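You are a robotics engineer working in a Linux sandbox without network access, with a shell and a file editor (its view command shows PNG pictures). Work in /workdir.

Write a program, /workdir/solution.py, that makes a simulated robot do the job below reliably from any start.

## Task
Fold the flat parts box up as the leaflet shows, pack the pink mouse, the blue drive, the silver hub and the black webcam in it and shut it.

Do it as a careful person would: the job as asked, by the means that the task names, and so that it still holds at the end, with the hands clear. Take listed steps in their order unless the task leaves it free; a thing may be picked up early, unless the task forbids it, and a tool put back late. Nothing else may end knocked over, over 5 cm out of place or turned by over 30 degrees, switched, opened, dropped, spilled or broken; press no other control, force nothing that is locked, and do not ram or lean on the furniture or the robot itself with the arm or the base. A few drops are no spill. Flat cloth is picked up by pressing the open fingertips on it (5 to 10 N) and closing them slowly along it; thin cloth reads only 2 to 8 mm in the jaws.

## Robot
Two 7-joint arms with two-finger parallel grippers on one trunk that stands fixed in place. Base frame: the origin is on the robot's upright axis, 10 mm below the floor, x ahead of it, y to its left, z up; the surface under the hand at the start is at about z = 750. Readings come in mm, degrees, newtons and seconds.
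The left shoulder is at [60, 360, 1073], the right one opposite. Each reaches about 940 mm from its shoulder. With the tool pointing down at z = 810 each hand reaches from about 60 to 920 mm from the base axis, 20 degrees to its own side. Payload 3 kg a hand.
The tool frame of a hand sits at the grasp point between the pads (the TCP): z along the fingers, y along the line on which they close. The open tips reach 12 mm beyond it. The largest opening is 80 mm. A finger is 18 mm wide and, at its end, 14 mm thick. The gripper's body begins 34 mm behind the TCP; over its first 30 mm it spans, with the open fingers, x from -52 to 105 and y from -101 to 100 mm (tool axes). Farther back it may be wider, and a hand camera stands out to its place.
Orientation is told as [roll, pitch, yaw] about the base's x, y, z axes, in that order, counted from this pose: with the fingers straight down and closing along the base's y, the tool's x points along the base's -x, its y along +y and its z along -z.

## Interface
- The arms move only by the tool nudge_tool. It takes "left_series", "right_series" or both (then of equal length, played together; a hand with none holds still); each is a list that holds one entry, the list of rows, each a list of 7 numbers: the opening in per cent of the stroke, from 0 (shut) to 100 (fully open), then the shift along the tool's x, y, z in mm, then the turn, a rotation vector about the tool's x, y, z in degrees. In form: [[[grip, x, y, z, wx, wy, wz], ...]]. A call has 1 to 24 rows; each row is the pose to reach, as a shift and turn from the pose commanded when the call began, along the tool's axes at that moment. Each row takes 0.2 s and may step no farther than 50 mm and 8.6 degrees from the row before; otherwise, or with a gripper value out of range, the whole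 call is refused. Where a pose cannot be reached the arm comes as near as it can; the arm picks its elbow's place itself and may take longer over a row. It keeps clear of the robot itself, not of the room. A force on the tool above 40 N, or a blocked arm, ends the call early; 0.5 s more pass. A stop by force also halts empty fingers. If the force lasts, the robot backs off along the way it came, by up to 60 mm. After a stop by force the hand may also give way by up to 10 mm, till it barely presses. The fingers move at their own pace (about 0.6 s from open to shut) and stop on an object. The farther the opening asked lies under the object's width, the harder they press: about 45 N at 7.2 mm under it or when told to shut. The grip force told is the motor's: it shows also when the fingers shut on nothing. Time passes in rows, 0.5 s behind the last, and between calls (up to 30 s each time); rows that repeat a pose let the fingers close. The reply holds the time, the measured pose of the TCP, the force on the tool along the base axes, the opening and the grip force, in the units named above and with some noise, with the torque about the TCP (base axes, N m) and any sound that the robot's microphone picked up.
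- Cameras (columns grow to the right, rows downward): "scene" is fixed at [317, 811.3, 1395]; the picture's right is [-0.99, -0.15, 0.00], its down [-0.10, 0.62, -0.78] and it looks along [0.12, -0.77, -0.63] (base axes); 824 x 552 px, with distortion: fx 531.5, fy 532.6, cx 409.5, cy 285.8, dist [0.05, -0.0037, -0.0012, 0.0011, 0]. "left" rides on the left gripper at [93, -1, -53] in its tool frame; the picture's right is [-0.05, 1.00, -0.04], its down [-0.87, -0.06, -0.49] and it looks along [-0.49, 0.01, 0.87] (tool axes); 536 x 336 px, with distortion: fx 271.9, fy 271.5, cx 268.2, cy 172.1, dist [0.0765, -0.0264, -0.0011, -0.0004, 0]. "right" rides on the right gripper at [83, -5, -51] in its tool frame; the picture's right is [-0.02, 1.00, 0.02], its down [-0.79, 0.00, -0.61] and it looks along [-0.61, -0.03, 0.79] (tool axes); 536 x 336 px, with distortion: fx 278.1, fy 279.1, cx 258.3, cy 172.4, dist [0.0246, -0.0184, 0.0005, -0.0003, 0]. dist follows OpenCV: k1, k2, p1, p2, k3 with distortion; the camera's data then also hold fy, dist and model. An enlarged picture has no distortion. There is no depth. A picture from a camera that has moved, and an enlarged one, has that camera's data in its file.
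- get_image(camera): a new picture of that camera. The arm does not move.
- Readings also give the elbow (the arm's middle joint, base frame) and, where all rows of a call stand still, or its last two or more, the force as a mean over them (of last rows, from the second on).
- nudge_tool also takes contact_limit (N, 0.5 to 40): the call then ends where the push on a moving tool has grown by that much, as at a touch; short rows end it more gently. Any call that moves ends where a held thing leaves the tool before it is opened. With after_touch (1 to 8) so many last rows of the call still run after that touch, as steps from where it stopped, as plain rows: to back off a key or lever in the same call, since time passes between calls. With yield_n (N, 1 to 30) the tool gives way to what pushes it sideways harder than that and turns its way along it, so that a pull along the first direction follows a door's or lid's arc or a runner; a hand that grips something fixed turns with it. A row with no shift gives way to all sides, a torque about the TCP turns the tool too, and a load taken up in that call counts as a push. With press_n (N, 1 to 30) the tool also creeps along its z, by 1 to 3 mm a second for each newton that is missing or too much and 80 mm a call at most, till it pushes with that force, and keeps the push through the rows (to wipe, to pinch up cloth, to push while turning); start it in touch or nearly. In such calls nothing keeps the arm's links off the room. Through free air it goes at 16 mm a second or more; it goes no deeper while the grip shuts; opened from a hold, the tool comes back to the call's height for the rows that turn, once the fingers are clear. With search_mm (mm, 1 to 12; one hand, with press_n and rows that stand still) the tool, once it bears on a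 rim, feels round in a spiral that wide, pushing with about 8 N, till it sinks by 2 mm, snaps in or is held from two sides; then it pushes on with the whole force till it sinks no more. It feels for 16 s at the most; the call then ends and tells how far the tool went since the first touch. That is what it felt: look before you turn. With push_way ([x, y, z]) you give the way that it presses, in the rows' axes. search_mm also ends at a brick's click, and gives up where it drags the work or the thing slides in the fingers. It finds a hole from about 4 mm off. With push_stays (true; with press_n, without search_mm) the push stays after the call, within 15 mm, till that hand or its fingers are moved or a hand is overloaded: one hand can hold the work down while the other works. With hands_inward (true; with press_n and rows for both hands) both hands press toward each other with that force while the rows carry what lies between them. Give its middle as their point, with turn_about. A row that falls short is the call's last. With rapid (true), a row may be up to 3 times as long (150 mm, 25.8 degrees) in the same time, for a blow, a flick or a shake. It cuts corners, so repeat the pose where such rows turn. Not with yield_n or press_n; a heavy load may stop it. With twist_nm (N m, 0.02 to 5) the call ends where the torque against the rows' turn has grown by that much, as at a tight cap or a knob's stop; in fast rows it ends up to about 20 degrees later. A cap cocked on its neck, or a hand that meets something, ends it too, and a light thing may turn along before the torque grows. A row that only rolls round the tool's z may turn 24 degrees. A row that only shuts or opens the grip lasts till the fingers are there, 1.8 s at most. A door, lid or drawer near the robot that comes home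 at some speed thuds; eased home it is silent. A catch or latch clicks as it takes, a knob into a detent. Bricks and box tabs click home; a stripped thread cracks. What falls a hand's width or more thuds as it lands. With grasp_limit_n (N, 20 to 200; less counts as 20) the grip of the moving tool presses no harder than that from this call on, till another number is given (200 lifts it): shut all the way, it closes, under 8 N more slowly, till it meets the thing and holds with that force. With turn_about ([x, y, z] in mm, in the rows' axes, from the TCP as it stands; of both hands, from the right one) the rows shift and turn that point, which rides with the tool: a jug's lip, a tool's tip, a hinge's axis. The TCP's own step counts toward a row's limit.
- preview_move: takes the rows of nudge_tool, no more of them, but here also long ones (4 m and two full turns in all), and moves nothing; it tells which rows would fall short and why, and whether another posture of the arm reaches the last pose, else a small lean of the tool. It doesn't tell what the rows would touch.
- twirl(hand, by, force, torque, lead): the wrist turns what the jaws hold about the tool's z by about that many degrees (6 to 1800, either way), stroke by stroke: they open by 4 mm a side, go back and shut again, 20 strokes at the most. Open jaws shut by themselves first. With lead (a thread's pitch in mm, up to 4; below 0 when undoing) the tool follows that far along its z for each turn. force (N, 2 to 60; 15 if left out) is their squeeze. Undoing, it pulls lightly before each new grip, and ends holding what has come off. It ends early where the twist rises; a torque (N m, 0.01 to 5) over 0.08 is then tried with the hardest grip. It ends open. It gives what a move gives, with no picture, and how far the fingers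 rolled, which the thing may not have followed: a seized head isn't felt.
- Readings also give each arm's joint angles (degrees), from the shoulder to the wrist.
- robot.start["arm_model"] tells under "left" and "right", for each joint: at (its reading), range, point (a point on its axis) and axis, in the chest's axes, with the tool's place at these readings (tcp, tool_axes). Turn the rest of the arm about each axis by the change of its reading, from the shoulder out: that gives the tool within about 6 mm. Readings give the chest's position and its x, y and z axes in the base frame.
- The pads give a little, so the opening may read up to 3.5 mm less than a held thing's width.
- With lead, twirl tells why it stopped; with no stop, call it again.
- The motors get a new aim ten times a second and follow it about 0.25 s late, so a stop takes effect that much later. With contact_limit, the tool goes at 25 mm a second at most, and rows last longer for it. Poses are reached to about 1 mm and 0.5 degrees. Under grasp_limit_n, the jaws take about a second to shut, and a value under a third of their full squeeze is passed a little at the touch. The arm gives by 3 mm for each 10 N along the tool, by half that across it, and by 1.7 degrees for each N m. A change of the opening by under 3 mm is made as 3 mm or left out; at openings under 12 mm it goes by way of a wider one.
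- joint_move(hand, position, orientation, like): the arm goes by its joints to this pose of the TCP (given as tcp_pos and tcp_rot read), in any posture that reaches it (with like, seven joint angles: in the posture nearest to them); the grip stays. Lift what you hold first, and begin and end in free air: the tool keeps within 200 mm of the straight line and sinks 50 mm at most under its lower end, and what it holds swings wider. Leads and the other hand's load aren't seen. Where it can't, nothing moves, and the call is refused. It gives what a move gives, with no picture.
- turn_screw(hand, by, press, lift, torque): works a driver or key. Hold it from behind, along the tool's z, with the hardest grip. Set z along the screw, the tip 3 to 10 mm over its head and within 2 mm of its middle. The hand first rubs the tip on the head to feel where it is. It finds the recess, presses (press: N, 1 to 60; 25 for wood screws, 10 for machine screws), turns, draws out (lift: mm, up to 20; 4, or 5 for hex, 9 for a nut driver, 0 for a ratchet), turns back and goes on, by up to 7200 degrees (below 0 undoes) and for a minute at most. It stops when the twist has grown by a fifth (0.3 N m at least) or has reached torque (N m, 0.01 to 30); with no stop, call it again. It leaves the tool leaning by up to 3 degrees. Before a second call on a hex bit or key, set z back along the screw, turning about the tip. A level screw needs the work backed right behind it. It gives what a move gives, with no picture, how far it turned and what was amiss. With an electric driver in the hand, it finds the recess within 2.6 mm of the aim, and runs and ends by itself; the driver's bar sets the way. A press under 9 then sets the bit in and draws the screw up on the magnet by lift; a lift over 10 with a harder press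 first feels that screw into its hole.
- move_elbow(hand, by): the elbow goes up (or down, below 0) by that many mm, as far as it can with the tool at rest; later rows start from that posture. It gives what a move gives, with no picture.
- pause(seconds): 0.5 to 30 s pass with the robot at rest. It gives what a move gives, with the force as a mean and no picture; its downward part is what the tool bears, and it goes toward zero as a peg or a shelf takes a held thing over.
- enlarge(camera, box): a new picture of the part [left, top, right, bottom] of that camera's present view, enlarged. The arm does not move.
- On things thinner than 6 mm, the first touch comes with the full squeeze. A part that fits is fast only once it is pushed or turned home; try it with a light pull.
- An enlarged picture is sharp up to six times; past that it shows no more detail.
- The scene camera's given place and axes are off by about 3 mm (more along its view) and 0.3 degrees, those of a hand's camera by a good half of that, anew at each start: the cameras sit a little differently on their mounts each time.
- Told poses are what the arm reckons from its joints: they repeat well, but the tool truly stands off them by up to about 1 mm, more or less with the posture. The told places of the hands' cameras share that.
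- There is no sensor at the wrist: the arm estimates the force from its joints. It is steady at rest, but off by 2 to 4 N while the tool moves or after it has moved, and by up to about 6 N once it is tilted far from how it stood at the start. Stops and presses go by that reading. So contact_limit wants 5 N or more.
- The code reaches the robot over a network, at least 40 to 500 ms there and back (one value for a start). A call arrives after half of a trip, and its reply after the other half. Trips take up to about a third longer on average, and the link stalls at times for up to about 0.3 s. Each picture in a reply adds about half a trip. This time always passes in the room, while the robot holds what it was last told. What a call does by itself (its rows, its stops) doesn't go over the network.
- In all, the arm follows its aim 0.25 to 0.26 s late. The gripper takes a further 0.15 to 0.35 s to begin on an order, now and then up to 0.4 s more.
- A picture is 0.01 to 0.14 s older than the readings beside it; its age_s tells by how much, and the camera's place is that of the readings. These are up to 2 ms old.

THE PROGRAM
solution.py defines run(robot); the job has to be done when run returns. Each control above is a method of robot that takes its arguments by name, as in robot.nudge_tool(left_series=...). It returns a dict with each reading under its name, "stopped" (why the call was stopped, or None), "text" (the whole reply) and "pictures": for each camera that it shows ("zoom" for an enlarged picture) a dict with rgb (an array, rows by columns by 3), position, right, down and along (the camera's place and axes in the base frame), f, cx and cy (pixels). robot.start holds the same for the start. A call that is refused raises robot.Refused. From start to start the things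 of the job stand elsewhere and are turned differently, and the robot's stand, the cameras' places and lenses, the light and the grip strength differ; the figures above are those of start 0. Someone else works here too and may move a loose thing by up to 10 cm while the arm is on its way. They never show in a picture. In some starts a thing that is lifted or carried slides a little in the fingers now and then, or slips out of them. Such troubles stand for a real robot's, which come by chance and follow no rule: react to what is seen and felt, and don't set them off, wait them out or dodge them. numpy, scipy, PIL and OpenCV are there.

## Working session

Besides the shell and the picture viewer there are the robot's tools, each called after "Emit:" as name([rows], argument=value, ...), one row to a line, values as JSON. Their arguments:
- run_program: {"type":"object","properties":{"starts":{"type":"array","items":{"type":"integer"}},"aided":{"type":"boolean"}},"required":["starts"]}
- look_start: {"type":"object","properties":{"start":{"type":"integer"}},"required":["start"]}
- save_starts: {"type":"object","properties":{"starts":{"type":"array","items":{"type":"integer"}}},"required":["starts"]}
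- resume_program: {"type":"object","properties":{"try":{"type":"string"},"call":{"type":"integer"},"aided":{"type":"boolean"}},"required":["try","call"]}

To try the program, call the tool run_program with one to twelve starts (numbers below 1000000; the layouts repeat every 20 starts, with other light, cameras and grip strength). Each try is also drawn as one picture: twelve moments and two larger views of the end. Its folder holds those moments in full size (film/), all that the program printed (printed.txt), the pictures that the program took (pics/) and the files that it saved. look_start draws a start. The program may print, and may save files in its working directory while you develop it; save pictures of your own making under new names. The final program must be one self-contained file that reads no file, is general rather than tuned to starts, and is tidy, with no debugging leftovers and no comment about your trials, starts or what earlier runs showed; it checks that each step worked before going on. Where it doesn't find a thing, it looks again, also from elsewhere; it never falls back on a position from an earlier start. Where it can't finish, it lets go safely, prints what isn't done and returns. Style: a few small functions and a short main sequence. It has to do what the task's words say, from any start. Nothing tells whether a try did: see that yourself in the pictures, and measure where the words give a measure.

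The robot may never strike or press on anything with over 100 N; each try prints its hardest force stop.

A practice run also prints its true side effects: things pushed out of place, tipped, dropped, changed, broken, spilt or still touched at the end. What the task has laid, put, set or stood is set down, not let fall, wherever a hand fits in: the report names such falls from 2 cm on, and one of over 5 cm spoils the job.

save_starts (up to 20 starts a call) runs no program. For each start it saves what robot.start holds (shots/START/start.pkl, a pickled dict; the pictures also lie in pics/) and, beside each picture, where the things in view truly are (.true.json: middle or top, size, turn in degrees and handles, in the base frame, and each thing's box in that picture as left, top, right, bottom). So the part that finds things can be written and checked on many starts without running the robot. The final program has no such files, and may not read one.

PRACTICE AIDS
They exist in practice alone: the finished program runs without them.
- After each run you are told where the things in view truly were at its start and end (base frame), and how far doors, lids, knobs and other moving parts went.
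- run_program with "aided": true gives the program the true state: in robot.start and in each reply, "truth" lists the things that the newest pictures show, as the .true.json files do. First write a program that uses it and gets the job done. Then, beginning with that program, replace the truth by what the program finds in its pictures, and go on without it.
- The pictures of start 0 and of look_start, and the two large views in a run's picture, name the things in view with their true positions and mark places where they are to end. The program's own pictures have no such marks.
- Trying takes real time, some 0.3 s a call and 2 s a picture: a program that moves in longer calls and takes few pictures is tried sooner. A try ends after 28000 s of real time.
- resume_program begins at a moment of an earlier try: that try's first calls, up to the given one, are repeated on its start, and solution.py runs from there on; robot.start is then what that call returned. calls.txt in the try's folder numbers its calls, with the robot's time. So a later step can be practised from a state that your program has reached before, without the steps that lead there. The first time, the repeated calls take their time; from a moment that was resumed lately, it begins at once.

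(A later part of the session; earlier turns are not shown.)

```bash
cd /workdir && cat src/60_crease.py src/80_shut.py src/90_job.py
```

```text
# ---------------------------------------------------------------- creasing a flat panel

ROLL, LEVEL, FLAT = 26.0, -2.0, 9.5  # the hand's greatest and least roll; a panel's least angle
GRIP_STEP, ANCHOR_FORCE = 3.1, 25.0
# Where along its crease a panel may be pinched, how far it is bent, and how far it is to stay so.
Pinch = namedtuple("Pinch", "stations bend least")
PINCHES = {"right side": Pinch((0, 30, -30), 135, 60), "flap": Pinch((0,), 116, 50),
           "right wing": Pinch((215,), 165, 82), "left wing": Pinch((215,), 165, 82)}


def sprung(angle):
    """About where a crease comes to rest after it was bent to that angle."""
    return 0.59 * (angle - 12)


class Crease:
    """Poses of a hand that folds a panel: one fingertip, the anchor, stands on the card inside
    the crease and the hand rolls about it, while the other finger takes the panel's edge along."""

    def __init__(self, name, station, flip, angle):
        panel, self.bend = PANELS[name], PINCHES[name].bend
        self.outward, self.flip, self.out = panel.outward, flip, heading(panel.outward)
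        self.width = np.max(np.array(panel.outline) @ self.out[:2]) - panel.hinge
        reach, self.edge_height, _ = heading(angle) * self.width
        self.inset = min(FINGER + OPEN - reach - 4, 1.25 * self.width + angle / 8)
        self.wide = self.inset - FINGER + reach + 4
        self.anchor = self.out * (panel.hinge - self.inset) + np.abs(self.out[[1, 0, 2]]) * station

    def pose(self, roll, gap, height=1):
        cos, sin, _ = heading(roll) * (FINGER + gap / 2)
        R = tool(self.outward + self.flip, -roll, self.outward)
        return tips(self.anchor + self.out * cos + UP * (height + sin), R, gap)

    def edge_gap(self, roll, on_pad):
        """The opening that reaches the panel's edge, which lies that high on the pad."""
        cos, sin, _ = heading(roll + LEVEL) * self.inset
        return cos + np.sqrt(max(self.width ** 2 - (sin + on_pad) ** 2, 200)) - FINGER

    def last_gap(self):
        """The opening at which the rolled hand has bent the panel far enough."""
        cos, sin, _ = heading(self.bend)
        return (self.inset * sin + CARD / 2 * (1 + cos)) / heading(self.bend - ROLL - LEVEL)[1] - FINGER


def draw_off_leaflet(cell):
    """Slide the flat blank under two fingertips till a hand fits between it and the leaflet."""
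    lacking = 13 - leaflet_distance(cell, cell.box.to_base((212, 0, 46)))
    if lacking > 0:
        arm, (near,), *_ = reach(cell, [Way(cell.left, [tips(vec(0, 50, 3), tool(180), OPEN)])])
        descend(cell, arm, near)
        arm.drag(-1.3 * lacking * X)
        cell.box = Frame(cell.box.to_base(-1.3 * lacking * X), cell.box.yaw)
        rise(cell, arm)


def anchored(arm, crease, poses, force, rows=2):
    """Go through the poses, a few at a time, with the anchor pressed down. The box frame is eased
    sideways so that the table's friction takes a share of the pinch."""
    for first in range(0, len(poses), rows):
        arm.press(-UP, force, *poses[first:first + rows], push_stays=True, grasp_limit_n=20)
        box, excess = arm.cell.box, arm.force() * (1, 1, 0) - crease.out * force / 5
        arm.cell.box = Frame(box.to_base(excess / 12), box.yaw)


def roll_edge(arm, crease, first_roll, last_roll):
    """Set the anchor down, pinch the panel's edge and roll it up. A finger that slides on the
    table under load would jam, so it is brought to a flat panel's edge beforehand."""
    if first_roll == LEVEL:
        arm.move(*[crease.pose(LEVEL, crease.wide - by, CARD) for by in (0, 7)], step=2, settle=2)
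        first_force, touch, squeeze = ANCHOR_FORCE, 8, 5
    else:
        arm.move(crease.pose(first_roll, crease.wide), step=3)
        first_force, touch, squeeze = 13, 3, 3
    anchored(arm, crease, [arm.aim] * 5, first_force, 5)
    arm.aim = crease.pose(first_roll, arm.aim.gap)
    for gap in arm.aim.gap - GRIP_STEP * np.arange(1, 5):
        anchored(arm, crease, [crease.pose(first_roll, gap + 2)._replace(gap=gap)] * 2, first_force)
        if arm.read("grip_force") > touch:
            break
    anchored(arm, crease, [arm.aim] * 3, ANCHOR_FORCE, 3)
    on_pad = max(0, crease.edge_height - CARD - (crease.wide + 9) * heading(first_roll)[1])
    rolls = [first_roll, *np.arange(last_roll, first_roll + 1, -2.5)[::-1]]
    for start, *onward in (rolls[:3], rolls[2:]):  # the anchor may slip as it takes the whole load
        poses, aim, offset = [], arm.aim.gap, arm.measured().gap - crease.edge_gap(start, on_pad)
        for roll in onward:
            gap = max(crease.edge_gap(roll, on_pad) + offset, crease.last_gap() + squeeze + 1)
            aim -= GRIP_STEP * max(0, np.ceil((aim - gap + squeeze) / GRIP_STEP))
            poses.append(crease.pose(roll, gap)._replace(gap=aim))
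        anchored(arm, crease, poses, ANCHOR_FORCE)


def lift_off(arm, crease, roll, gap):
    """Open to that gap with the anchor down, so that the panel springs back, and lift the hand."""
    gaps = np.arange(gap, arm.measured().gap, -4)[::-1]
    anchored(arm, crease, [crease.pose(roll, wider) for wider in gaps], 12, 4)
    arm.back_off(16 * UP, step=6)
    arm.move(crease.pose(roll, OPEN, 18), step=6)


def bend_over(arm, crease):
    """Shut the rolled hand till the panel is bent far enough."""
    for gap in np.arange(0, arm.aim.gap - GRIP_STEP, GRIP_STEP)[::-1]:
        if arm.measured().gap < crease.last_gap() + 1.5:
            break
        anchored(arm, crease, [crease.pose(ROLL, gap + 2)._replace(gap=gap)] * 2, 16)


def pinch_panel(cell, name):
    """Raise a flat panel by one pinch, and bend it over once it is high enough. Tells whether it
    stood up already."""
    def ways():
        for station, flip in product(PINCHES[name].stations, (90, -90)):
            crease = Crease(name, station, flip, 0)
            poses = [crease.pose(LEVEL, crease.wide), crease.pose(ROLL, 40)]
            yield Way(cell.left, poses, [standing_edges({**cell.angles, name: 0, "back wall": 0})], (station, flip))

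    arm, _, _, how = approach(cell, list(ways()), name)
    rest = cell.angles[name]
    if rest > PINCHES[name].least:
        return True
    crease = Crease(name, *how, rest)
    first_roll = LEVEL if rest < FLAT else max((crease.edge_height - 18) / 1.55, 0.5)
    last_roll = 20 if rest < FLAT else ROLL
    descend(cell, arm, crease.pose(first_roll, crease.wide, 9))
    roll_edge(arm, crease, first_roll, last_roll)
    if rest > 28:
        bend_over(arm, crease)
    lift_off(arm, crease, last_roll, crease.edge_gap(last_roll, 0) + 6)
    cell.angles[name] = sprung(40 if rest < FLAT else crease.bend if rest > 28 else 70)
    return False


def crease_panel(cell, name):
    if not any(attempt(cell, pinch_panel, name) for _ in range(8)):
        raise Trouble(f"the {name} does not stay up")


# ---------------------------------------------------------------- shutting

def behind_lid(wall, lid, y=215):
    """The pose of the left hand that pushes the lid at these crease angles."""
    R = tool(90, 20, 90)
    return tips(folded("lid", {"back wall": wall, "lid": lid}, [(0, y, -9)])[0] + 8 * R[:, 2], R, 70)


def before_box(y, z, lean=22):
    return tips(vec(0, y, z), tool(-90, lean, -90), OPEN)


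def before_flap(lid, flap):
    """The pose of the right hand whose fingertips hold the flap at these crease angles."""
    _, y, z = folded("flap", {"back wall": 90, "lid": lid, "flap": flap}, [(0, 306, 0)])[0]
    return before_box(y - 8.3, z - 3.4)


def swing_lid_over(cell):
    """The right hand holds the box down while the left one pushes the lid half shut."""
    left, right = cell.arms
    approach(cell, [Way(right, [before_box(-71, 52, 30)])], "back wall", "lid", "flap")
    descend(cell, right, before_box(-71, 52, 30))
    right.press(-UP, 18, settle=8, push_stays=True)
    rest = cell.angles["back wall"], cell.angles["lid"]
    stages = [(*rest, 268), (50, 3, 268), (70, 6, 270), (89, 12, 270), (90, 30, 270), (90, 40, 249),
              (90, 48, 232), (90, 56, 215)]
    poses = [behind_lid(*stage) for stage in stages if sum(stage[:2]) >= sum(rest)]
    poses.insert(0, shifted(poses[0], 40 * Y))
    reach(cell, [Way(left, poses, [standing_edges({})])], alone=False)
    descend(cell, left, poses[0])
    cell.angles.update({"back wall": sprung(90), "lid": sprung(40)})
    left.move(*poses[:-2], step=12)
    right.back_off(10 * UP, -40 * Y)
    left.move(*poses[-2:], step=8)


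def tuck_flap(cell):
    """The right hand guides the flap in behind the front wall while the left one shuts the lid."""
    left, right = cell.arms
    right.move(before_box(-115, 150))
    right.move(*[before_flap(56, flap) for flap in range(0, 106, 15)], step=8)
    for lid in (60, 64, 68, 72, 76, 82):
        right.move(before_flap(min(lid, 74), 110), step=5)
        left.move(behind_lid(90, lid), step=5)
    right.back_off(-40 * Y)
    left.move(behind_lid(90, 88), step=4)
    left.press(-UP, 15, settle=9)
    rise(cell, left, VIEW_HEIGHT)
    cell.angles = dict.fromkeys(PANELS, 90.0)


def shut(cell):
    swing_lid_over(cell)
    tuck_flap(cell)
    confirm(cell, cell.left, "lid", 84)
    for arm in cell.arms:
        stand_by(cell, arm)


# ---------------------------------------------------------------- the job

STEPS = [
    (survey,), (draw_off_leaflet,),
    (crease_panel, "right side"), (place_box, "tray"), (lift_left_side,),
    (flatten_side, "left side"), (flatten_side, "right side"),
    *[(fold_ear, f"{side} {end} ear") for end in ("front", "back") for side in ("left", "right")],
    (raise_front_wall,), (roll_front_wall,), (press_front_wall,),
    (place_box, "lid"), (raise_back_wall,), (lay_lid_down,),
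    *[(crease_panel, name) for name in ("right wing", "left wing", "flap")], (raise_back_wall,),
    *[(pack, name) for name in THINGS],
    (shut,),
]


def run(robot):
    cell = Cell(robot)
    for done, step in enumerate(STEPS):
        try:
            attempt(cell, *step)
        except Trouble:
            print("Not done:", "; ".join(described(*left) for left in STEPS[done:]))
            return
    print("The box is folded, packed and shut.")
```

```bash
cd /workdir && cat src/62_tray.py
```

```text
# ---------------------------------------------------------------- making the tray

# For each work: a good x, y and yaw of the box, and places of a wrist (arm, x, y) with the least
# and the greatest distance that they may have from its shoulder.
WORK = {
    "tray": (vec(530, 150, -2), [("left", -140, 90, 230, 750), ("left", -330, -80, 200, 750),
                                 ("left", 100, -180, 300, 780), ("right", 150, -90, 300, 845),
                                 ("right", -250, -80, 200, 720)]),
    "lid": (vec(540, 150, -14), [("left", -100, 215, 335, 750), ("left", 100, -170, 300, 760),
                                 ("left", 100, 215, 300, 760), ("right", 0, -70, 300, 750)]),
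}


def sign_of(name):
    """1 for a panel on the right, -1 for one on the left."""
    return np.sign(PANELS[name].outline[0][0])


def tipped(name, angle):
    """The floor's frame when it is tipped up about that panel's crease."""
    panel = PANELS[name]
    frame = swung(heading(panel.outward) * panel.hinge + UP * CARD / 2, heading(panel.outward + 90), angle)
    return Frame(frame.origin + UP * angle / 27, R=frame.R)


def side_grip(name, y, camera, lean):
    """The pose that holds a side upright by its faces, leaning along it."""
    return tips(vec(PANELS[name].hinge * sign_of(name), y, 26), tool(camera, lean, 90), 0)


def over_wall(x, camera, y, z, lean, gap, side=None):
    """A pose at the front wall, leaning away from the box."""
    return tips(vec(x, y, z), tool(camera, lean, -90), gap, side)


def grip_card(arm, name):
    arm.grip(0, grasp_limit_n=FULL_GRIP)
    if arm.measured().gap < 1:
        raise Trouble(f"the {name} is not in the fingers")


def take_hold(cell, way, name):
    """Grip the side or wall at the way's first pose. The hand rises with the edge of a side that
    its fingers bring upright."""
    grip, angles = way.poses[0], np.arange(min(cell.angles[name], 88), 90, 5)
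    poses = [shifted(grip, WALL * (sin - 1) * UP)._replace(gap=2 * WALL * cos + 6)
             for cos, sin, _ in map(heading, angles)]
    descend(cell, way.arm, poses[0]._replace(gap=min(poses[0].gap + 26, OPEN)))
    way.arm.move(*poses, grip._replace(gap=9), settle=1)
    grip_card(way.arm, name)
    return way


def work_place(cell, work):
    """A place for the box that is on the table, clear of the rest, and in reach for that work."""
    box, outline, things = cell.box, edges(cell.angles, 25), thing_points(cell)[:, :2]
    support = vec((-128, -82, 0), (-128, 82, 0), (-80, 280, 0))
    elbow_room = along([(205, -130, 0), (205, 250, 0), (120, 340, 0)], 30)
    liked, needs = WORK[work]
    shoulders = vec(*[getattr(cell, need[0]).shoulder for need in needs])
    *wrists, nearest, farthest = vec(*[need[1:] for need in needs]).T

    def from_things(frame):
        return cdist(frame.to_base(outline)[:, :2], things).min()

    def cost(shift):
        frame = box.moved(*shift)
        away = norm((frame.to_base(np.column_stack([*wrists, nearest * 0])) - shoulders)[:, :2])
        lacking = vec(-cell.table.to_local(frame.to_base(support))[:, 0].min(),
                      -leaflet_distance(cell, frame.to_base(elbow_room)).min(),
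                      np.maximum(nearest - away, away - farthest).max(), 28 - from_things(frame),
                      8 - min(from_things(box.moved(*shift * t)) for t in (0.3, 0.65)))
        return (norm((vec(*frame.origin[:2], frame.yaw) - liked) * (1, 0.6, 4))
                + lacking.clip(0) @ (8, 8, 5, 12, 30))

    best = min(vec(*product(range(-120, 121, 20), range(-120, 161, 20), range(-66, 25, 6))), key=cost)
    return box.moved(*min(best + vec(*product((-7, 0, 7), (-7, 0, 7), (-2, 0, 2))), key=cost))


def place_box(cell, work):
    """Slide the box by its right side to where the hands can do that work."""
    goal, card, ways = work_place(cell, work), standing_edges(cell.angles), []
    stages = [Frame(cell.box.to_local(goal.origin) * t + UP * z, (goal.yaw - cell.box.yaw) * t)
              for t, z in ((0, 0), (0, 2), (0.33, 2), (0.67, 2), (1, 2), (1, 0))]
    for y, camera in product((45, 0), (90, -90)):
        grip = side_grip("right side", y, camera, 0)
        ways.append(Way(cell.left, [stage.place(grip) for stage in stages],
                        [stage.to_base(card) for stage in stages]))
    arm, poses, *_ = take_hold(cell, approach(cell, ways), "right side")
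    arm.move(*poses, step=12)
    cell.box = Frame(cell.box.to_base(stages[-1].origin), cell.box.yaw + stages[-1].yaw)
    let_go(cell, arm)


def lift_left_side(cell):
    """The left hand tips the blank up, so that the right one gets a finger under its left side."""
    def bending(slant, camera, angle, gap, by=(0, 0, 0)):
        R = turn(-Y, 90 - max(angle, 50)) @ tool(camera, slant, -90)
        edge = folded("left side", {"left side": angle}, [(-146.5, -58, 0 if gap else CARD / 2)])[0]
        return up.place(tips(edge + by + min(12 + angle / 8, 18) * R[:, 2], R, gap, 180))

    up = tipped("lid", 15)
    stages = [(0, 36, (-18, 0, -4)), (0, 36, (-2, 0, -2)), (15, 26), (30, 14),
              (45, 0), (60, 0), (80, 0), (100, 0), (80, 0), (60, 0)]
    ways = [Way(cell.right, [bending(*how, *stage) for stage in stages])
            for how in product((15, 27, 0), (-90, 90))]
    grips = [side_grip("right side", 55, *how) for how in product((90, -90), (10, 0, 20))]
    holder, holds, *_ = take_hold(cell, approach(
        cell, [Way(cell.left, [grip, up.place(grip)]) for grip in grips],
        helper=[hovering(cell, pose) for pose in ways[0].poses]), "right side")
    holder.move(holds[1], step=12)
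    arm, poses, *_ = reach(cell, ways, alone=False)
    descend(cell, arm, poses[0])
    arm.move(*poses[1:5], step=6, grasp_limit_n=FULL_GRIP)
    grip_card(arm, "left side")
    arm.move(*poses[5:], step=6)
    cell.angles["left side"] = sprung(100)
    arm.grip(36)
    arm.back_off(-35 * arm.aim.R[:, 2], 40 * UP)
    stand_by(cell, arm)
    holder.move(holds[0], step=12)
    let_go(cell, holder)
    confirm(cell, holder, "left side", 32)


def hold_side(cell, holder, helper, *loose):
    """Hold the side that leaves the other hand room for those poses."""
    side = "right side" if holder is cell.left else "left side"
    grips = [side_grip(side, *vec(48, camera, lean) * -holder.sign)
             for camera, lean in product((90, -90), (30, 15))]
    take_hold(cell, approach(cell, [Way(holder, [grip]) for grip in grips], *loose, helper=helper), side)


def flatten_side(cell, name):
    """Sweep the side over and press it down, so that it springs back to upright."""
    def sweeping(camera, angle):
        edge = folded(name, {name: angle}, [(143 * sign, 45 * sign, 0)])[0]
        return tips(edge + 8 * sign * X, tool(camera), 24)

    sign = sign_of(name)
    holder, arm = cell.arms if sign < 0 else cell.arms[::-1]
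    ways = [Way(arm, [sweeping(camera, angle) for angle in range(30, 141, 10)]) for camera in (180, 0)]
    hold_side(cell, holder, ways[0].poses[::3], name)
    poses, way = reach(cell, ways, alone=False).poses, vec(-0.37 * sign, 0, -0.93)
    descend(cell, arm, poses[0])
    arm.move(*poses, step=8)
    for _ in range(6):
        arm.press(way, 29, settle=9)
        if tip_of(arm.measured())[2] < 19.5:
            break
        arm.move(shifted(arm.aim, -6 * way), step=4)
    arm.back_off(-20 * way, -35 * way)
    cell.angles.update({ear: -35 for ear in PANELS if PANELS[ear].parent == name}, **{name: 90})
    withdraw(cell)
    confirm(cell, cell.left, name, 78)


def ways_to_sweep(cell, arm, name):
    """Ways to push an ear round. On the side that is not held, the hand turns with the ear and
    pushes it near the floor, or that side would give way."""
    def pushing(lean, camera, angle):
        spot = sign_of(name) * (124 if held else 111), -arm.sign * 116, -11 if camera % 180 else -8
        R = tool(camera if held else camera + max(angle, 0), *lean)
        return tips(folded(name, {PANELS[name].parent: 90, name: angle}, [spot])[0], R, 0)

    held, away = sign_of(name) == arm.sign, -90 * arm.sign
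    angles = np.linspace(min(cell.angles[name], 40) - 42, 172, 20)
    leans = (0, 0), (14, away), (20, away - 45), (20, away + 45), (25, 0)
    return [Way(arm, [pushing(*how, angle) for angle in (*angles, *angles[angles > 65][::-1])])
            for how in product(leans, (away, 180, 0) if held else (180, 0))]


def fold_ear(cell, name):
    """One hand holds the box, the other pushes the ear nearly onto its side: it springs back to square."""
    holder, arm = cell.arms if "front" in name else cell.arms[::-1]
    ways = ways_to_sweep(cell, arm, name)
    hold_side(cell, holder, ways[0].poses[::3], name)
    poses = reach(cell, ways, alone=False).poses
    descend(cell, arm, poses[0])
    arm.move(*poses, step=10)
    cell.angles[name] = 90
    withdraw(cell)
    confirm(cell, cell.left, name, 60)


def ways_to_tip(cell, name, y, leans, angles):
    """Ways to fold a wall that lies on the table by tipping the floor up, held by its right side."""
    for angle, lean, camera in product(angles, leans, (90, -90)):
        grip, stages = side_grip("right side", y, camera, lean), np.linspace(0, angle, 8)
        yield Way(cell.left, [tipped(name, stage).place(grip) for stage in stages],
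                  [tipped(name, stage).to_base(edges({**cell.angles, name: stage})) for stage in stages])


def raise_front_wall(cell):
    """The right hand keeps the wall on the table while the left one tips the floor up and back."""
    holds = [Way(cell.right, [over_wall(-14, -90, -118, 8, lean, 14)]) for lean in (23, 17, 12)]
    ways = list(ways_to_tip(cell, "front wall", 53, (32, 24), (57,)))
    left, poses, *_ = take_hold(cell, approach(cell, ways, helper=holds[0].poses), "right side")
    right, (hold,), *_ = reach(cell, holds, alone=False, helper=poses)
    descend(cell, right, hold)
    right.press(-UP, 14, settle=7, push_stays=True)
    left.move(*poses)
    right.back_off(vec(0, -20, 20), vec(0, -50, 70))
    left.move(*poses[::-1])
    cell.angles["front wall"] = sprung(57)
    withdraw(cell)
    confirm(cell, left, "front wall", 14)


def rolling(x, camera, rest):
    """Poses that push the front wall up with the back of one finger, bend the inner wall over
    the ears with it, and bring both fingers down astride the double wall."""
    def pushing(wall, top, lean=25, gap=44):
        R, angles = tool(camera, lean, -90), {"front wall": wall, "wall top": top}
        edge, face = folded("inner wall", angles, [(x, -175, 0), (x, -165, 0)])
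        return tips(edge + 10 * R[:, 2] if wall < 65 else face, R, gap + 2 * FINGER, 90)._replace(gap=gap)

    pushes = [pushing(*stage) for stage in (
        (rest, 0, 15, 16), (max(rest, 48), 0, 22, 30), (62, 2), (75, 4), (88, 10), (90, 35), (90, 60))]
    astride = [over_wall(x, camera, *stage) for stage in (
        (-89, 33, 25, 40, -90), (-85, 30, 15, 37, -90), (-84, 27, 0, 34, -90), (-68.5, 16, 0, 31))]
    return [shifted(pushes[0], -14 * Y), *pushes, *astride]


def rock_home(arm, x, camera):
    """Pinch the double wall and rock it, which draws the inner wall's tabs down into their slots."""
    arm.move(over_wall(x, camera, -70, 7, -10, 28), step=5)
    arm.move(over_wall(x, camera, -73, 7, -10, 0), step=4, settle=3)
    rocks = 0
    for lean in (-6, -2, 2, 6, *[0, -9] * 8):
        gap = arm.measured().gap
        arm.move(over_wall(x, camera, gap / 2 - 83, 8, lean, 0), step=4, settle=2)
        if rocks == 3:
            return
        rocks += lean == -9 and 2 * CARD < gap < 3.5 * CARD
    raise Trouble("the inner wall does not go home")


def roll_front_wall(cell):
    """Roll the inner wall over the ears and lock it."""
    hold_side(cell, cell.left, rolling(12, 180, 30)[-3:], "front wall")
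    card = [standing_edges({**cell.angles, "front wall": 0})]
    arm, poses, _, how = reach(cell, [Way(cell.right, rolling(*how, cell.angles["front wall"]), card, how)
                                      for how in product((12, -20), (180, 0))], alone=False)
    descend(cell, arm, poses[0])
    for pose in poses[1:]:
        arm.move(pose, step=5, grasp_limit_n=FULL_GRIP)
    let_go(cell, cell.left)
    stand_by(cell, cell.left)
    rock_home(arm, *how)
    cell.angles.update({"front wall": 90, "wall top": 90, "inner wall": 90})
    withdraw(cell)


def press_front_wall(cell):
    arm, (top,), *_ = approach(cell, [Way(cell.right, [tips(vec(0, -77, 50), tool(camera), OPEN)])
                                      for camera in (-90, 90)])
    descend(cell, arm, top)
    arm.move(shifted(top, -3 * UP), step=3)
    arm.press(-UP, 25, settle=12)
    rise(cell, arm)


def raise_back_wall(cell):
    """The lid's weight keeps the wall on the table while the tray is tipped up and back."""
    ways = list(ways_to_tip(cell, "back wall", -20, (-28, -22), (90, 80)))
    arm, poses, *_ = take_hold(cell, approach(cell, ways), "right side")
    arm.move(*poses, *poses[::-1])
    cell.angles["back wall"] = 25
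    let_go(cell, arm)
    confirm(cell, arm, "back wall", 12)


def lay_lid_down(cell):
    """Press the lid flat on the table while the tray is held."""
    holder, *_ = take_hold(cell, approach(
        cell, [Way(cell.right, [tips(vec(0, -78, 24), tool(camera), 0)]) for camera in (0, 180)], "back wall"), "front wall")
    points = [folded("lid", {"back wall": angle}, [(0, 215, 4)])[0]
              for angle in np.linspace(cell.angles["back wall"] + 8, 0, 6)]
    arm, poses, *_ = reach(cell, [Way(cell.left, [tips(point, tool(camera), 60) for point in points],
                                      [standing_edges({**cell.angles, "back wall": 0})])
                                  for camera in (90, -90)], alone=False)
    descend(cell, arm, poses[0])
    arm.move(*poses, step=10, settle=2)
    rise(cell, arm)
    cell.angles["back wall"] = 10
    let_go(cell, holder)
```

```bash
cd /workdir; ls dev runs | head -100; cat dev/hooks.py
```

```text
dev:
arm.py
chk.py
dry.py
ed.py
evlook.py
evspot.py
fake.py
geo.py
grid.py
hooks.py
layouts.pkl
leaf.py
lg
lib.py
maps.py
mk.sh
mont.py
off.py
ortho.py
pass1.py
pass2.py
poses.npy
rs
shut_091.py
st
sum.py
trial.py
vis.py

runs:
002_start12
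003_start12
004_start12
005_start13
006_start13
007_start13
008_start13
009_start13
010_start13
011_start14
012_start14
013_start14
014_start14
015_start14
016_start14
017_start14
018_start14
019_start14
020_start14
021_start14
022_start14
023_start14
024_start14
025_start14
026_start14
027_start14
028_start14
029_start13
030_start14
031_start14
032_start14
033_start13
033_start14
034_start14
035_start14
036_start14
037_start14
038_start14
038_start16
038_start17
039_start17
040_start17
041_start17
042_start17
043_start17
044_start17
045_start2
046_start17
047_start5
048_start5
049_start5
050_start17
051_start17
052_start17
053_start5
054_start5
055_start5
056_start5
057_start5
058_start5
059_start5
060_start5
061_start5
062_start5
063_start5
064_start5
065_start5
066_start5
067_start5


# ======== DEV HOOKS
import time, pickle, sys, base64, traceback
np.set_printoptions(precision=1, suppress=True, linewidth=200)
POSES = [[423.97, 130.31, 751.02, -8.95], [618.24, 71.6, 736.02, 11.14], [616.38, 100.02, 738.02, 20.69], [506.12, 78.28, 739.98, 25.6], [687.78, 200.65, 740.02, -8.08], [512.08, 244.99, 739.02, -12.55], [587.06, 217.77, 747.02, -11.31], [434.83, 171.62, 732.98, 5.88], [522.71, 68.17, 739.98, -1.97], [434.19, 261.43, 732.98, 20.97], [521.03, 247.81, 749.02, 30.6], [572.91, 190.04, 733.02, 10.08], [390.74, 218.93, 739.98, 2.77], [525.82, 209.43, 735.98, -0.24], [458.38, 160.1, 744.98, -7.91], [582.83, 199.81, 747.98, 55.73], [560.26, 221.81, 745.98, 35.67], [518.16, 16.38, 740.02, -22.67], [488.86, 289.36, 748.98, 3.17], [488.97, 233.15, 746.02, -5.04]]
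MODEL = {'left': {'at': [11.08, 16.79, 4.71, 109.25, -1.67, 54.0, 16.64], 'range': [[-164.0, 164.0], [-99.0, 99.0], [-164.0, 164.0], [6.0, 174.0], [-164.0, 164.0], [-33.0, 179.0], [-209.0, 119.0]], 'point': [[60.0, 360.0, 0.0], [60.0, 360.0, 0.0], [149.6, 342.4, 302.5], [225.5, 320.7, 278.8], [570.5, 220.5, 119.9], [570.5, 220.5, 119.9], [654.8, 195.3, 12.9]], 'axis': [[0.0, 0.0, -1.0], [0.1922, 0.9813, 0.0], [-0.2836, 0.0555, -0.9573], [0.2688, 0.9629, -0.0237], [-0.7755, 0.231, 0.5875], [0.2854, 0.9584, -0.0001], [-0.0002, 0.0002, 1.0]], 'slides': [False, False, False, False, False, False, False], 'tcp': [654.9, 195.3, -87.1], 'tool_axes': [[-1.0, -0.001, -0.0002], [-0.001, 1.0, -0.0002], [0.0002, -0.0002, -1.0]]}, 'right': {'at': [4.9, -21.08, 5.04, 151.6, 2.4, 49.42, 8.04], 'range': [[-164.0, 164.0], [-99.0, 99.0], [-164.0, 164.0], [6.0, 174.0], [-164.0, 164.0], [-33.0, 179.0], [-209.0, 119.0]], 'point': [[60.0, -360.0, 0.0], [60.0, -360.0, 0.0], [-53.2, -369.7, 294.9], [22.5, -355.9, 324.4], [363.9, -304.2, 137.3], [363.9, -304.2, 137.3], [451.1, -291.8, 30.3]], 'axis': [[0.0, 0.0, 1.0], [-0.0854, 0.9963, 0.0], [-0.3583, -0.0307, 0.9331], [-0.1668, 0.9855, -0.0316], [0.7521, 0.1064, -0.6504], [-0.1399, 0.9902, 0.0002], [0.0, 0.0002, -1.0]], 'slides': [False, False, False, False, False, False, False], 'tcp': [451.1, -291.8, -69.7], 'tool_axes': [[-1.0, -0.0001, 0.0], [-0.0001, 1.0, 0.0002], [0.0, 0.0002, -1.0]]}}
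DEV = {'T': {}, 'fresh': set(), 'n': 0, 'log': [], 'data': [], 'shown': {}, 'stops': [], 'states': {}, 'cheat': False, 'peak': {}, 'errs': []}
def short(n): return ''.join(w[0] for w in n.split())
def dlog(*a): DEV['log'].append(' '.join(map(str, a)))
class Spy:
    def __init__(s, robot):
        s.r = robot; s.Refused = robot.Refused; s.start = dict(robot.start); s.note(robot.start)
        if 'arm_model' not in s.start or len(s.start['pictures']) < 3:
            s.start = s.pause(seconds=0.5); s.start['arm_model'] = MODEL
            s.start['pictures'] = {c: s.get_image(camera=c)['pictures'][c] for c in ('left', 'right', 'scene')}
    def note(s, r):
        if r.get('truth'): DEV['fresh'] = set()
        for t in r.get('truth') or []:
            n = t['name'].replace('flat parts box ', '').replace('lid wing', 'wing').replace('lid flap', 'flap'); DEV['T'][n] = t; DEV['fresh'].add(n)
            if 'now' in t: DEV['peak'][n] = max(DEV['peak'].get(n, 0), t['now'])
        return r
    def __getattr__(s, k):
        def call(**kw):
            DEV['n'] += 1
            r = DEV['last'] = s.note(getattr(s.r, k)(**kw))
            cell = DEV.get('cell')
            if cell and k in ('nudge_tool', 'joint_move'):
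                f = sys._getframe(1)
                while f.f_code.co_name in ('move', 'press', 'grip', 'back_off', 'lower', 'anchored', 'jump', 'travel'): f = f.f_back
                arm = cell.left if 'left_series' in kw or kw.get('hand') == 'left' else cell.right
                cell.reply = r; m = arm.measured()
                dlog('#%d' % DEV['n'], f.f_code.co_name[:9], arm.name[0], '%.0f,%.0f,%.0f' % tuple(tip_of(m)), 'ln%.0f' % np.degrees(np.arccos(min(1, -m.R[2, 2]))), 'F%.0f,%.0f,%.0f' % tuple(arm.force()), 'g%.1f:%.0fN' % (m.gap, arm.read('grip_force')), state())
                for l in r['text'].split('\n'):
                    if l.startswith(('sound', 'stopped')) or 'out of reach' in l:
                        l = l.replace('the force on the tool passed its limit at ', '').split('(the readings')[0].split('; the comm')[0][:110]; dlog('   !!', l)
                        if f.f_code.co_name not in ('set_down', 'feel_table', 'bend_over') or 'limit' in r['text'] and 'passed its' in r['text']: DEV['stops'].append('#%d %s %s' % (DEV['n'], f.f_code.co_name[:9], l.split('): ')[-1][:40]))
            return r
        return call
def state(all=False):
    T = DEV['T']; b = T.get('flat parts box')
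    if not b: return ''
    B = DEV['cell'].box; d = B.to_local(b['centre']); a = (b['yaw'] - B.yaw + 180) % 360 - 180; out = []
    if norm(d[:2]) > 1.5 or abs(a) > 0.7: out.append(f"box{d[0]:+.0f},{d[1]:+.0f},{a:+.1f}")
    if b['tilt']: out.append(f"TILT{b['tilt']}")
    for n, t in sorted(T.items()):
        if 'now' in t and (all and abs(t['now']) > 2 or abs(t['now'] - DEV['shown'].get(n, 0)) > 1.5): out.append(f"{short(n)}={t['now']:.0f}"); DEV['shown'][n] = t['now']
    return ' '.join(out)
def true_box():
    b = DEV['T']['flat parts box']; return Frame((*b['centre'][:2], DEV['cell'].box.origin[2]), b['yaw'])
def true_angles(): return {n: t['now'] for n, t in DEV['T'].items() if 'now' in t}
_view_init = View.__init__
def view_init(self, arm):
    _view_init(self, arm); c = arm.cell; pic = dict(DEV['last']['pictures'][arm.name]); pic['rgb'] = cv2.imencode('.png', pic['rgb'])[1]
    f = sys._getframe(1); tag = f.f_code.co_name, DEV.get('step'), f.f_locals.get('loose') or f.f_locals.get('name')
    DEV['data'].append(dict(n=DEV['n'], tag=tag, arm=arm.name, pic=pic, reply={k: v for k, v in c.reply.items() if k not in ('pictures', 'truth', 'text')}, state=dump(c), T=dict(DEV['T']), fresh=set(DEV['fresh'])))
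View.__init__ = view_init
_look = look
def look(cell, views, *loose):
    for d in DEV['data'][-2:]: d['tag'] = 'look', DEV['step'], loose
    out = _look(cell, views, *loose)
    if DEV['T']:
        at = views[0].arm.aim.p * (1, 1, 0); t = true_box(); e = norm(t.to_base(at) - cell.box.to_base(at)); A = {n: a for n, a in true_angles().items() if n in DEV['fresh'] and n not in ('wall top', 'inner wall')}
        bad = [n for n in A if abs(cell.angles[n] - A[n]) > (5 if n in loose else 9)]
        DEV['errs'].append('%.0f' % e + ('' if out else '!') + ''.join('%s%+.0f' % (short(n), cell.angles[n] - A[n]) for n in bad) + (':%.0f' % A.get(loose[0], -1) if 'crease' in DEV['step'] else ''))
        if DEV['cheat']: cell.angles.update({n: A[n] for n in bad})
    elif loose or not out: DEV['errs'].append(' '.join('%s%.0f' % (short(n), cell.angles[n]) for n in loose) + ('' if out else '!'))
    dlog('#%d' % DEV['n'], 'LOOK', out, {short(n): round(float(cell.angles[n])) for n in loose}, state()); return out
_track = track
def track(cell, name, views):
    last = cell.things[name]; out = _track(cell, name, views); t = DEV['T'].get(name); f = cell.things[name]
    e = short(name) + ('' if out else '!') + ('>%.0f' % last.distance(f, 0) if last.distance(f, 0) > 6 else '')
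    if t and name in DEV['fresh']: e += '(%.0f,%.0f,%.0f)' % (*f.to_local(t['centre'])[:2], half_turns_off(t['yaw'] - f.yaw))
    DEV['errs'].append(e); return out
_print = print
def print(*a, **k):
    if sys._getframe(1).f_code.co_name == 'attempt': dlog('RETRY', *a); DEV['stops'].append('R' if 'stopped' in a[0] else 'R(%s)' % a[0].split('failed: ', 1)[1][-32:])
    else: _print(*a, **k)
_reach = reach
def reach(cell, ways, alone=True, touching=None, helper=()):
    try:
        way = _reach(cell, ways, alone, touching, helper); dlog('   way', [w is way for w in ways].index(True), 'of', len(ways)); return way
    except Trouble as e:
        if 'room' in str(e): why(cell, ways[:6], alone, touching)
        raise
def why(cell, ways, alone=True, touching=None):
    things = cell.box.to_local(thing_points(cell, but=touching)); none = np.zeros((0, 3))
    for way in ways:
        arm, poses = way[:2]; o = cell.other(arm); others = o.solve([parking(cell, o)])[0]
        h = hovering(cell, poses[0]); path = [upright(h, VIEW_HEIGHT) if alone else h, h] + poses; out = []; cards = way.card or [standing_edges(cell.angles)]
        for sw in SWIVELS[:3]:
            q, sp = arm.solve(path, sw); k = np.argmin(sp); low, high = arm.model['range'].T
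            r0, r1 = room(cell, arm, q, others), room(cell, arm, q, others if alone else o.joints())
            c = np.array(list(map(arm.clearance, poses, q[2:], cycle(cards), cycle([none])))); t = min(map(arm.clearance, poses, q[2:], cycle([none]), cycle([things])))
            out.append('j%d@%d:%.0f rm@%d:%.0f ot@%d:%.0f cd@%d:%.0f' % (1 + np.argmin(np.minimum(q[k] - np.maximum(low, (-180, -180, -180, 35, -180, -180, -360)), high - q[k])), k, sp[k], r0.argmin(), r0.min(), r1.argmin(), r1.min(), c.argmin() + 2, min(c.min(), 99)))
        dlog('  why', arm.name[0], ' | '.join(out), 'dq%.0f th%.0f' % (np.abs(np.diff(q, axis=0)).max(), min(t, 99)))
def dump(c):
    fr = lambda f: f and (f.origin.tolist(), float(f.yaw))
    return dict(table=fr(c.table), box=fr(c.box), leaflet=fr(c.leaflet), angles={k: float(v) for k, v in c.angles.items()}, things={k: fr(f) for k, f in c.things.items()}, arms=[(a.mount.tolist(), None if a.white is None else a.white.tolist(), float(a.commanded.gap)) for a in c.arms])
def restore(c, s):
    c.box, c.leaflet, c.angles, c.things = Frame(*s['box']), s['leaflet'] and Frame(*s['leaflet']), dict(s['angles']), {k: Frame(*f) for k, f in s['things'].items()}
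    c.table = s.get('table') and Frame(*s['table'])
    for a, (m, w, g) in zip(c.arms, s['arms']): a.mount, a.white, a.commanded = np.array(m), w and np.array(w), a.commanded._replace(gap=g)
def begin(robot, s=None):
    if s: DEV['n'] = s['n']; DEV['T'].update(s.get('T', {}))
    cell = Cell(Spy(robot)); DEV['cell'] = cell
    if s: restore(cell, s)
    return cell
def snap(cell, at=(0, -40, 30), half=190):
    c = cell.robot.start['pictures']['scene']; d = cell.box.to_base(at) - c['position']; z = d @ c['along']
    u, v, h = c['cx'] + c['f'] * (d @ c['right']) / z, c['cy'] + c['f'] * (d @ c['down']) / z, c['f'] * half / z
    H, W = c['rgb'].shape[:2]
    cell.robot.enlarge(camera='scene', box=[int(max(0, u - h)), int(max(0, v - .7 * h)), int(min(W - 1, u + h)), int(min(H - 1, v + .7 * h))])
def report(loud, *a):
    with open('summary.txt', 'a') as f: _print(*a, file=f)
    if loud: _print(' '.join(map(str, a)).replace('the force on the tool changed by as much', 'touch').replace('the held thing left the tool', 'slip')[:420])
def do(cell, step, *a):
    name = DEV['step'] = step.__name__[:12] + ''.join(' ' + short(x) for x in a[:1]); dlog('=====', name); n0 = DEV['n']; before = true_angles()
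    DEV['states'][n0] = dict(dump(cell), n=n0, T={k: {'now': v} for k, v in before.items()})
    try: attempt(cell, step, *a, tries=4); res = ''
    except BaseException as e:
        res = 'FAIL ' + (str(e)[:70] if isinstance(e, Trouble) else traceback.format_exc()[-500:]); dlog(res); raise
    finally:
        A = true_angles()
        report(bool(DEV['stops'] or res or name == 'shut'), f'@{n0}', name, *[f"{short(n)}={v:.0f}" for n, v in sorted(A.items()) if abs(v - before.get(n, 0)) > 3], 'e' + ','.join(DEV['errs']) if DEV['errs'] else '', *DEV['stops'], res); DEV['stops'] = []; DEV['errs'] = []
def finish(cell):
    DEV['states'][DEV['n']] = dict(dump(cell), n=DEV['n'], T={k: {'now': v} for k, v in true_angles().items()})
    open('log.txt', 'w').write('\n'.join(DEV['log']) + '\n'); pickle.dump((DEV['data'], DEV['states']), open('data.pkl', 'wb'))
def steps(robot, todo, s=None):
    cell = begin(robot, s)
    try:
        for step in todo: do(cell, *step)
    except Exception: pass
    print('@%d end' % DEV['n']); finish(cell); return cell
ALL = STEPS
```

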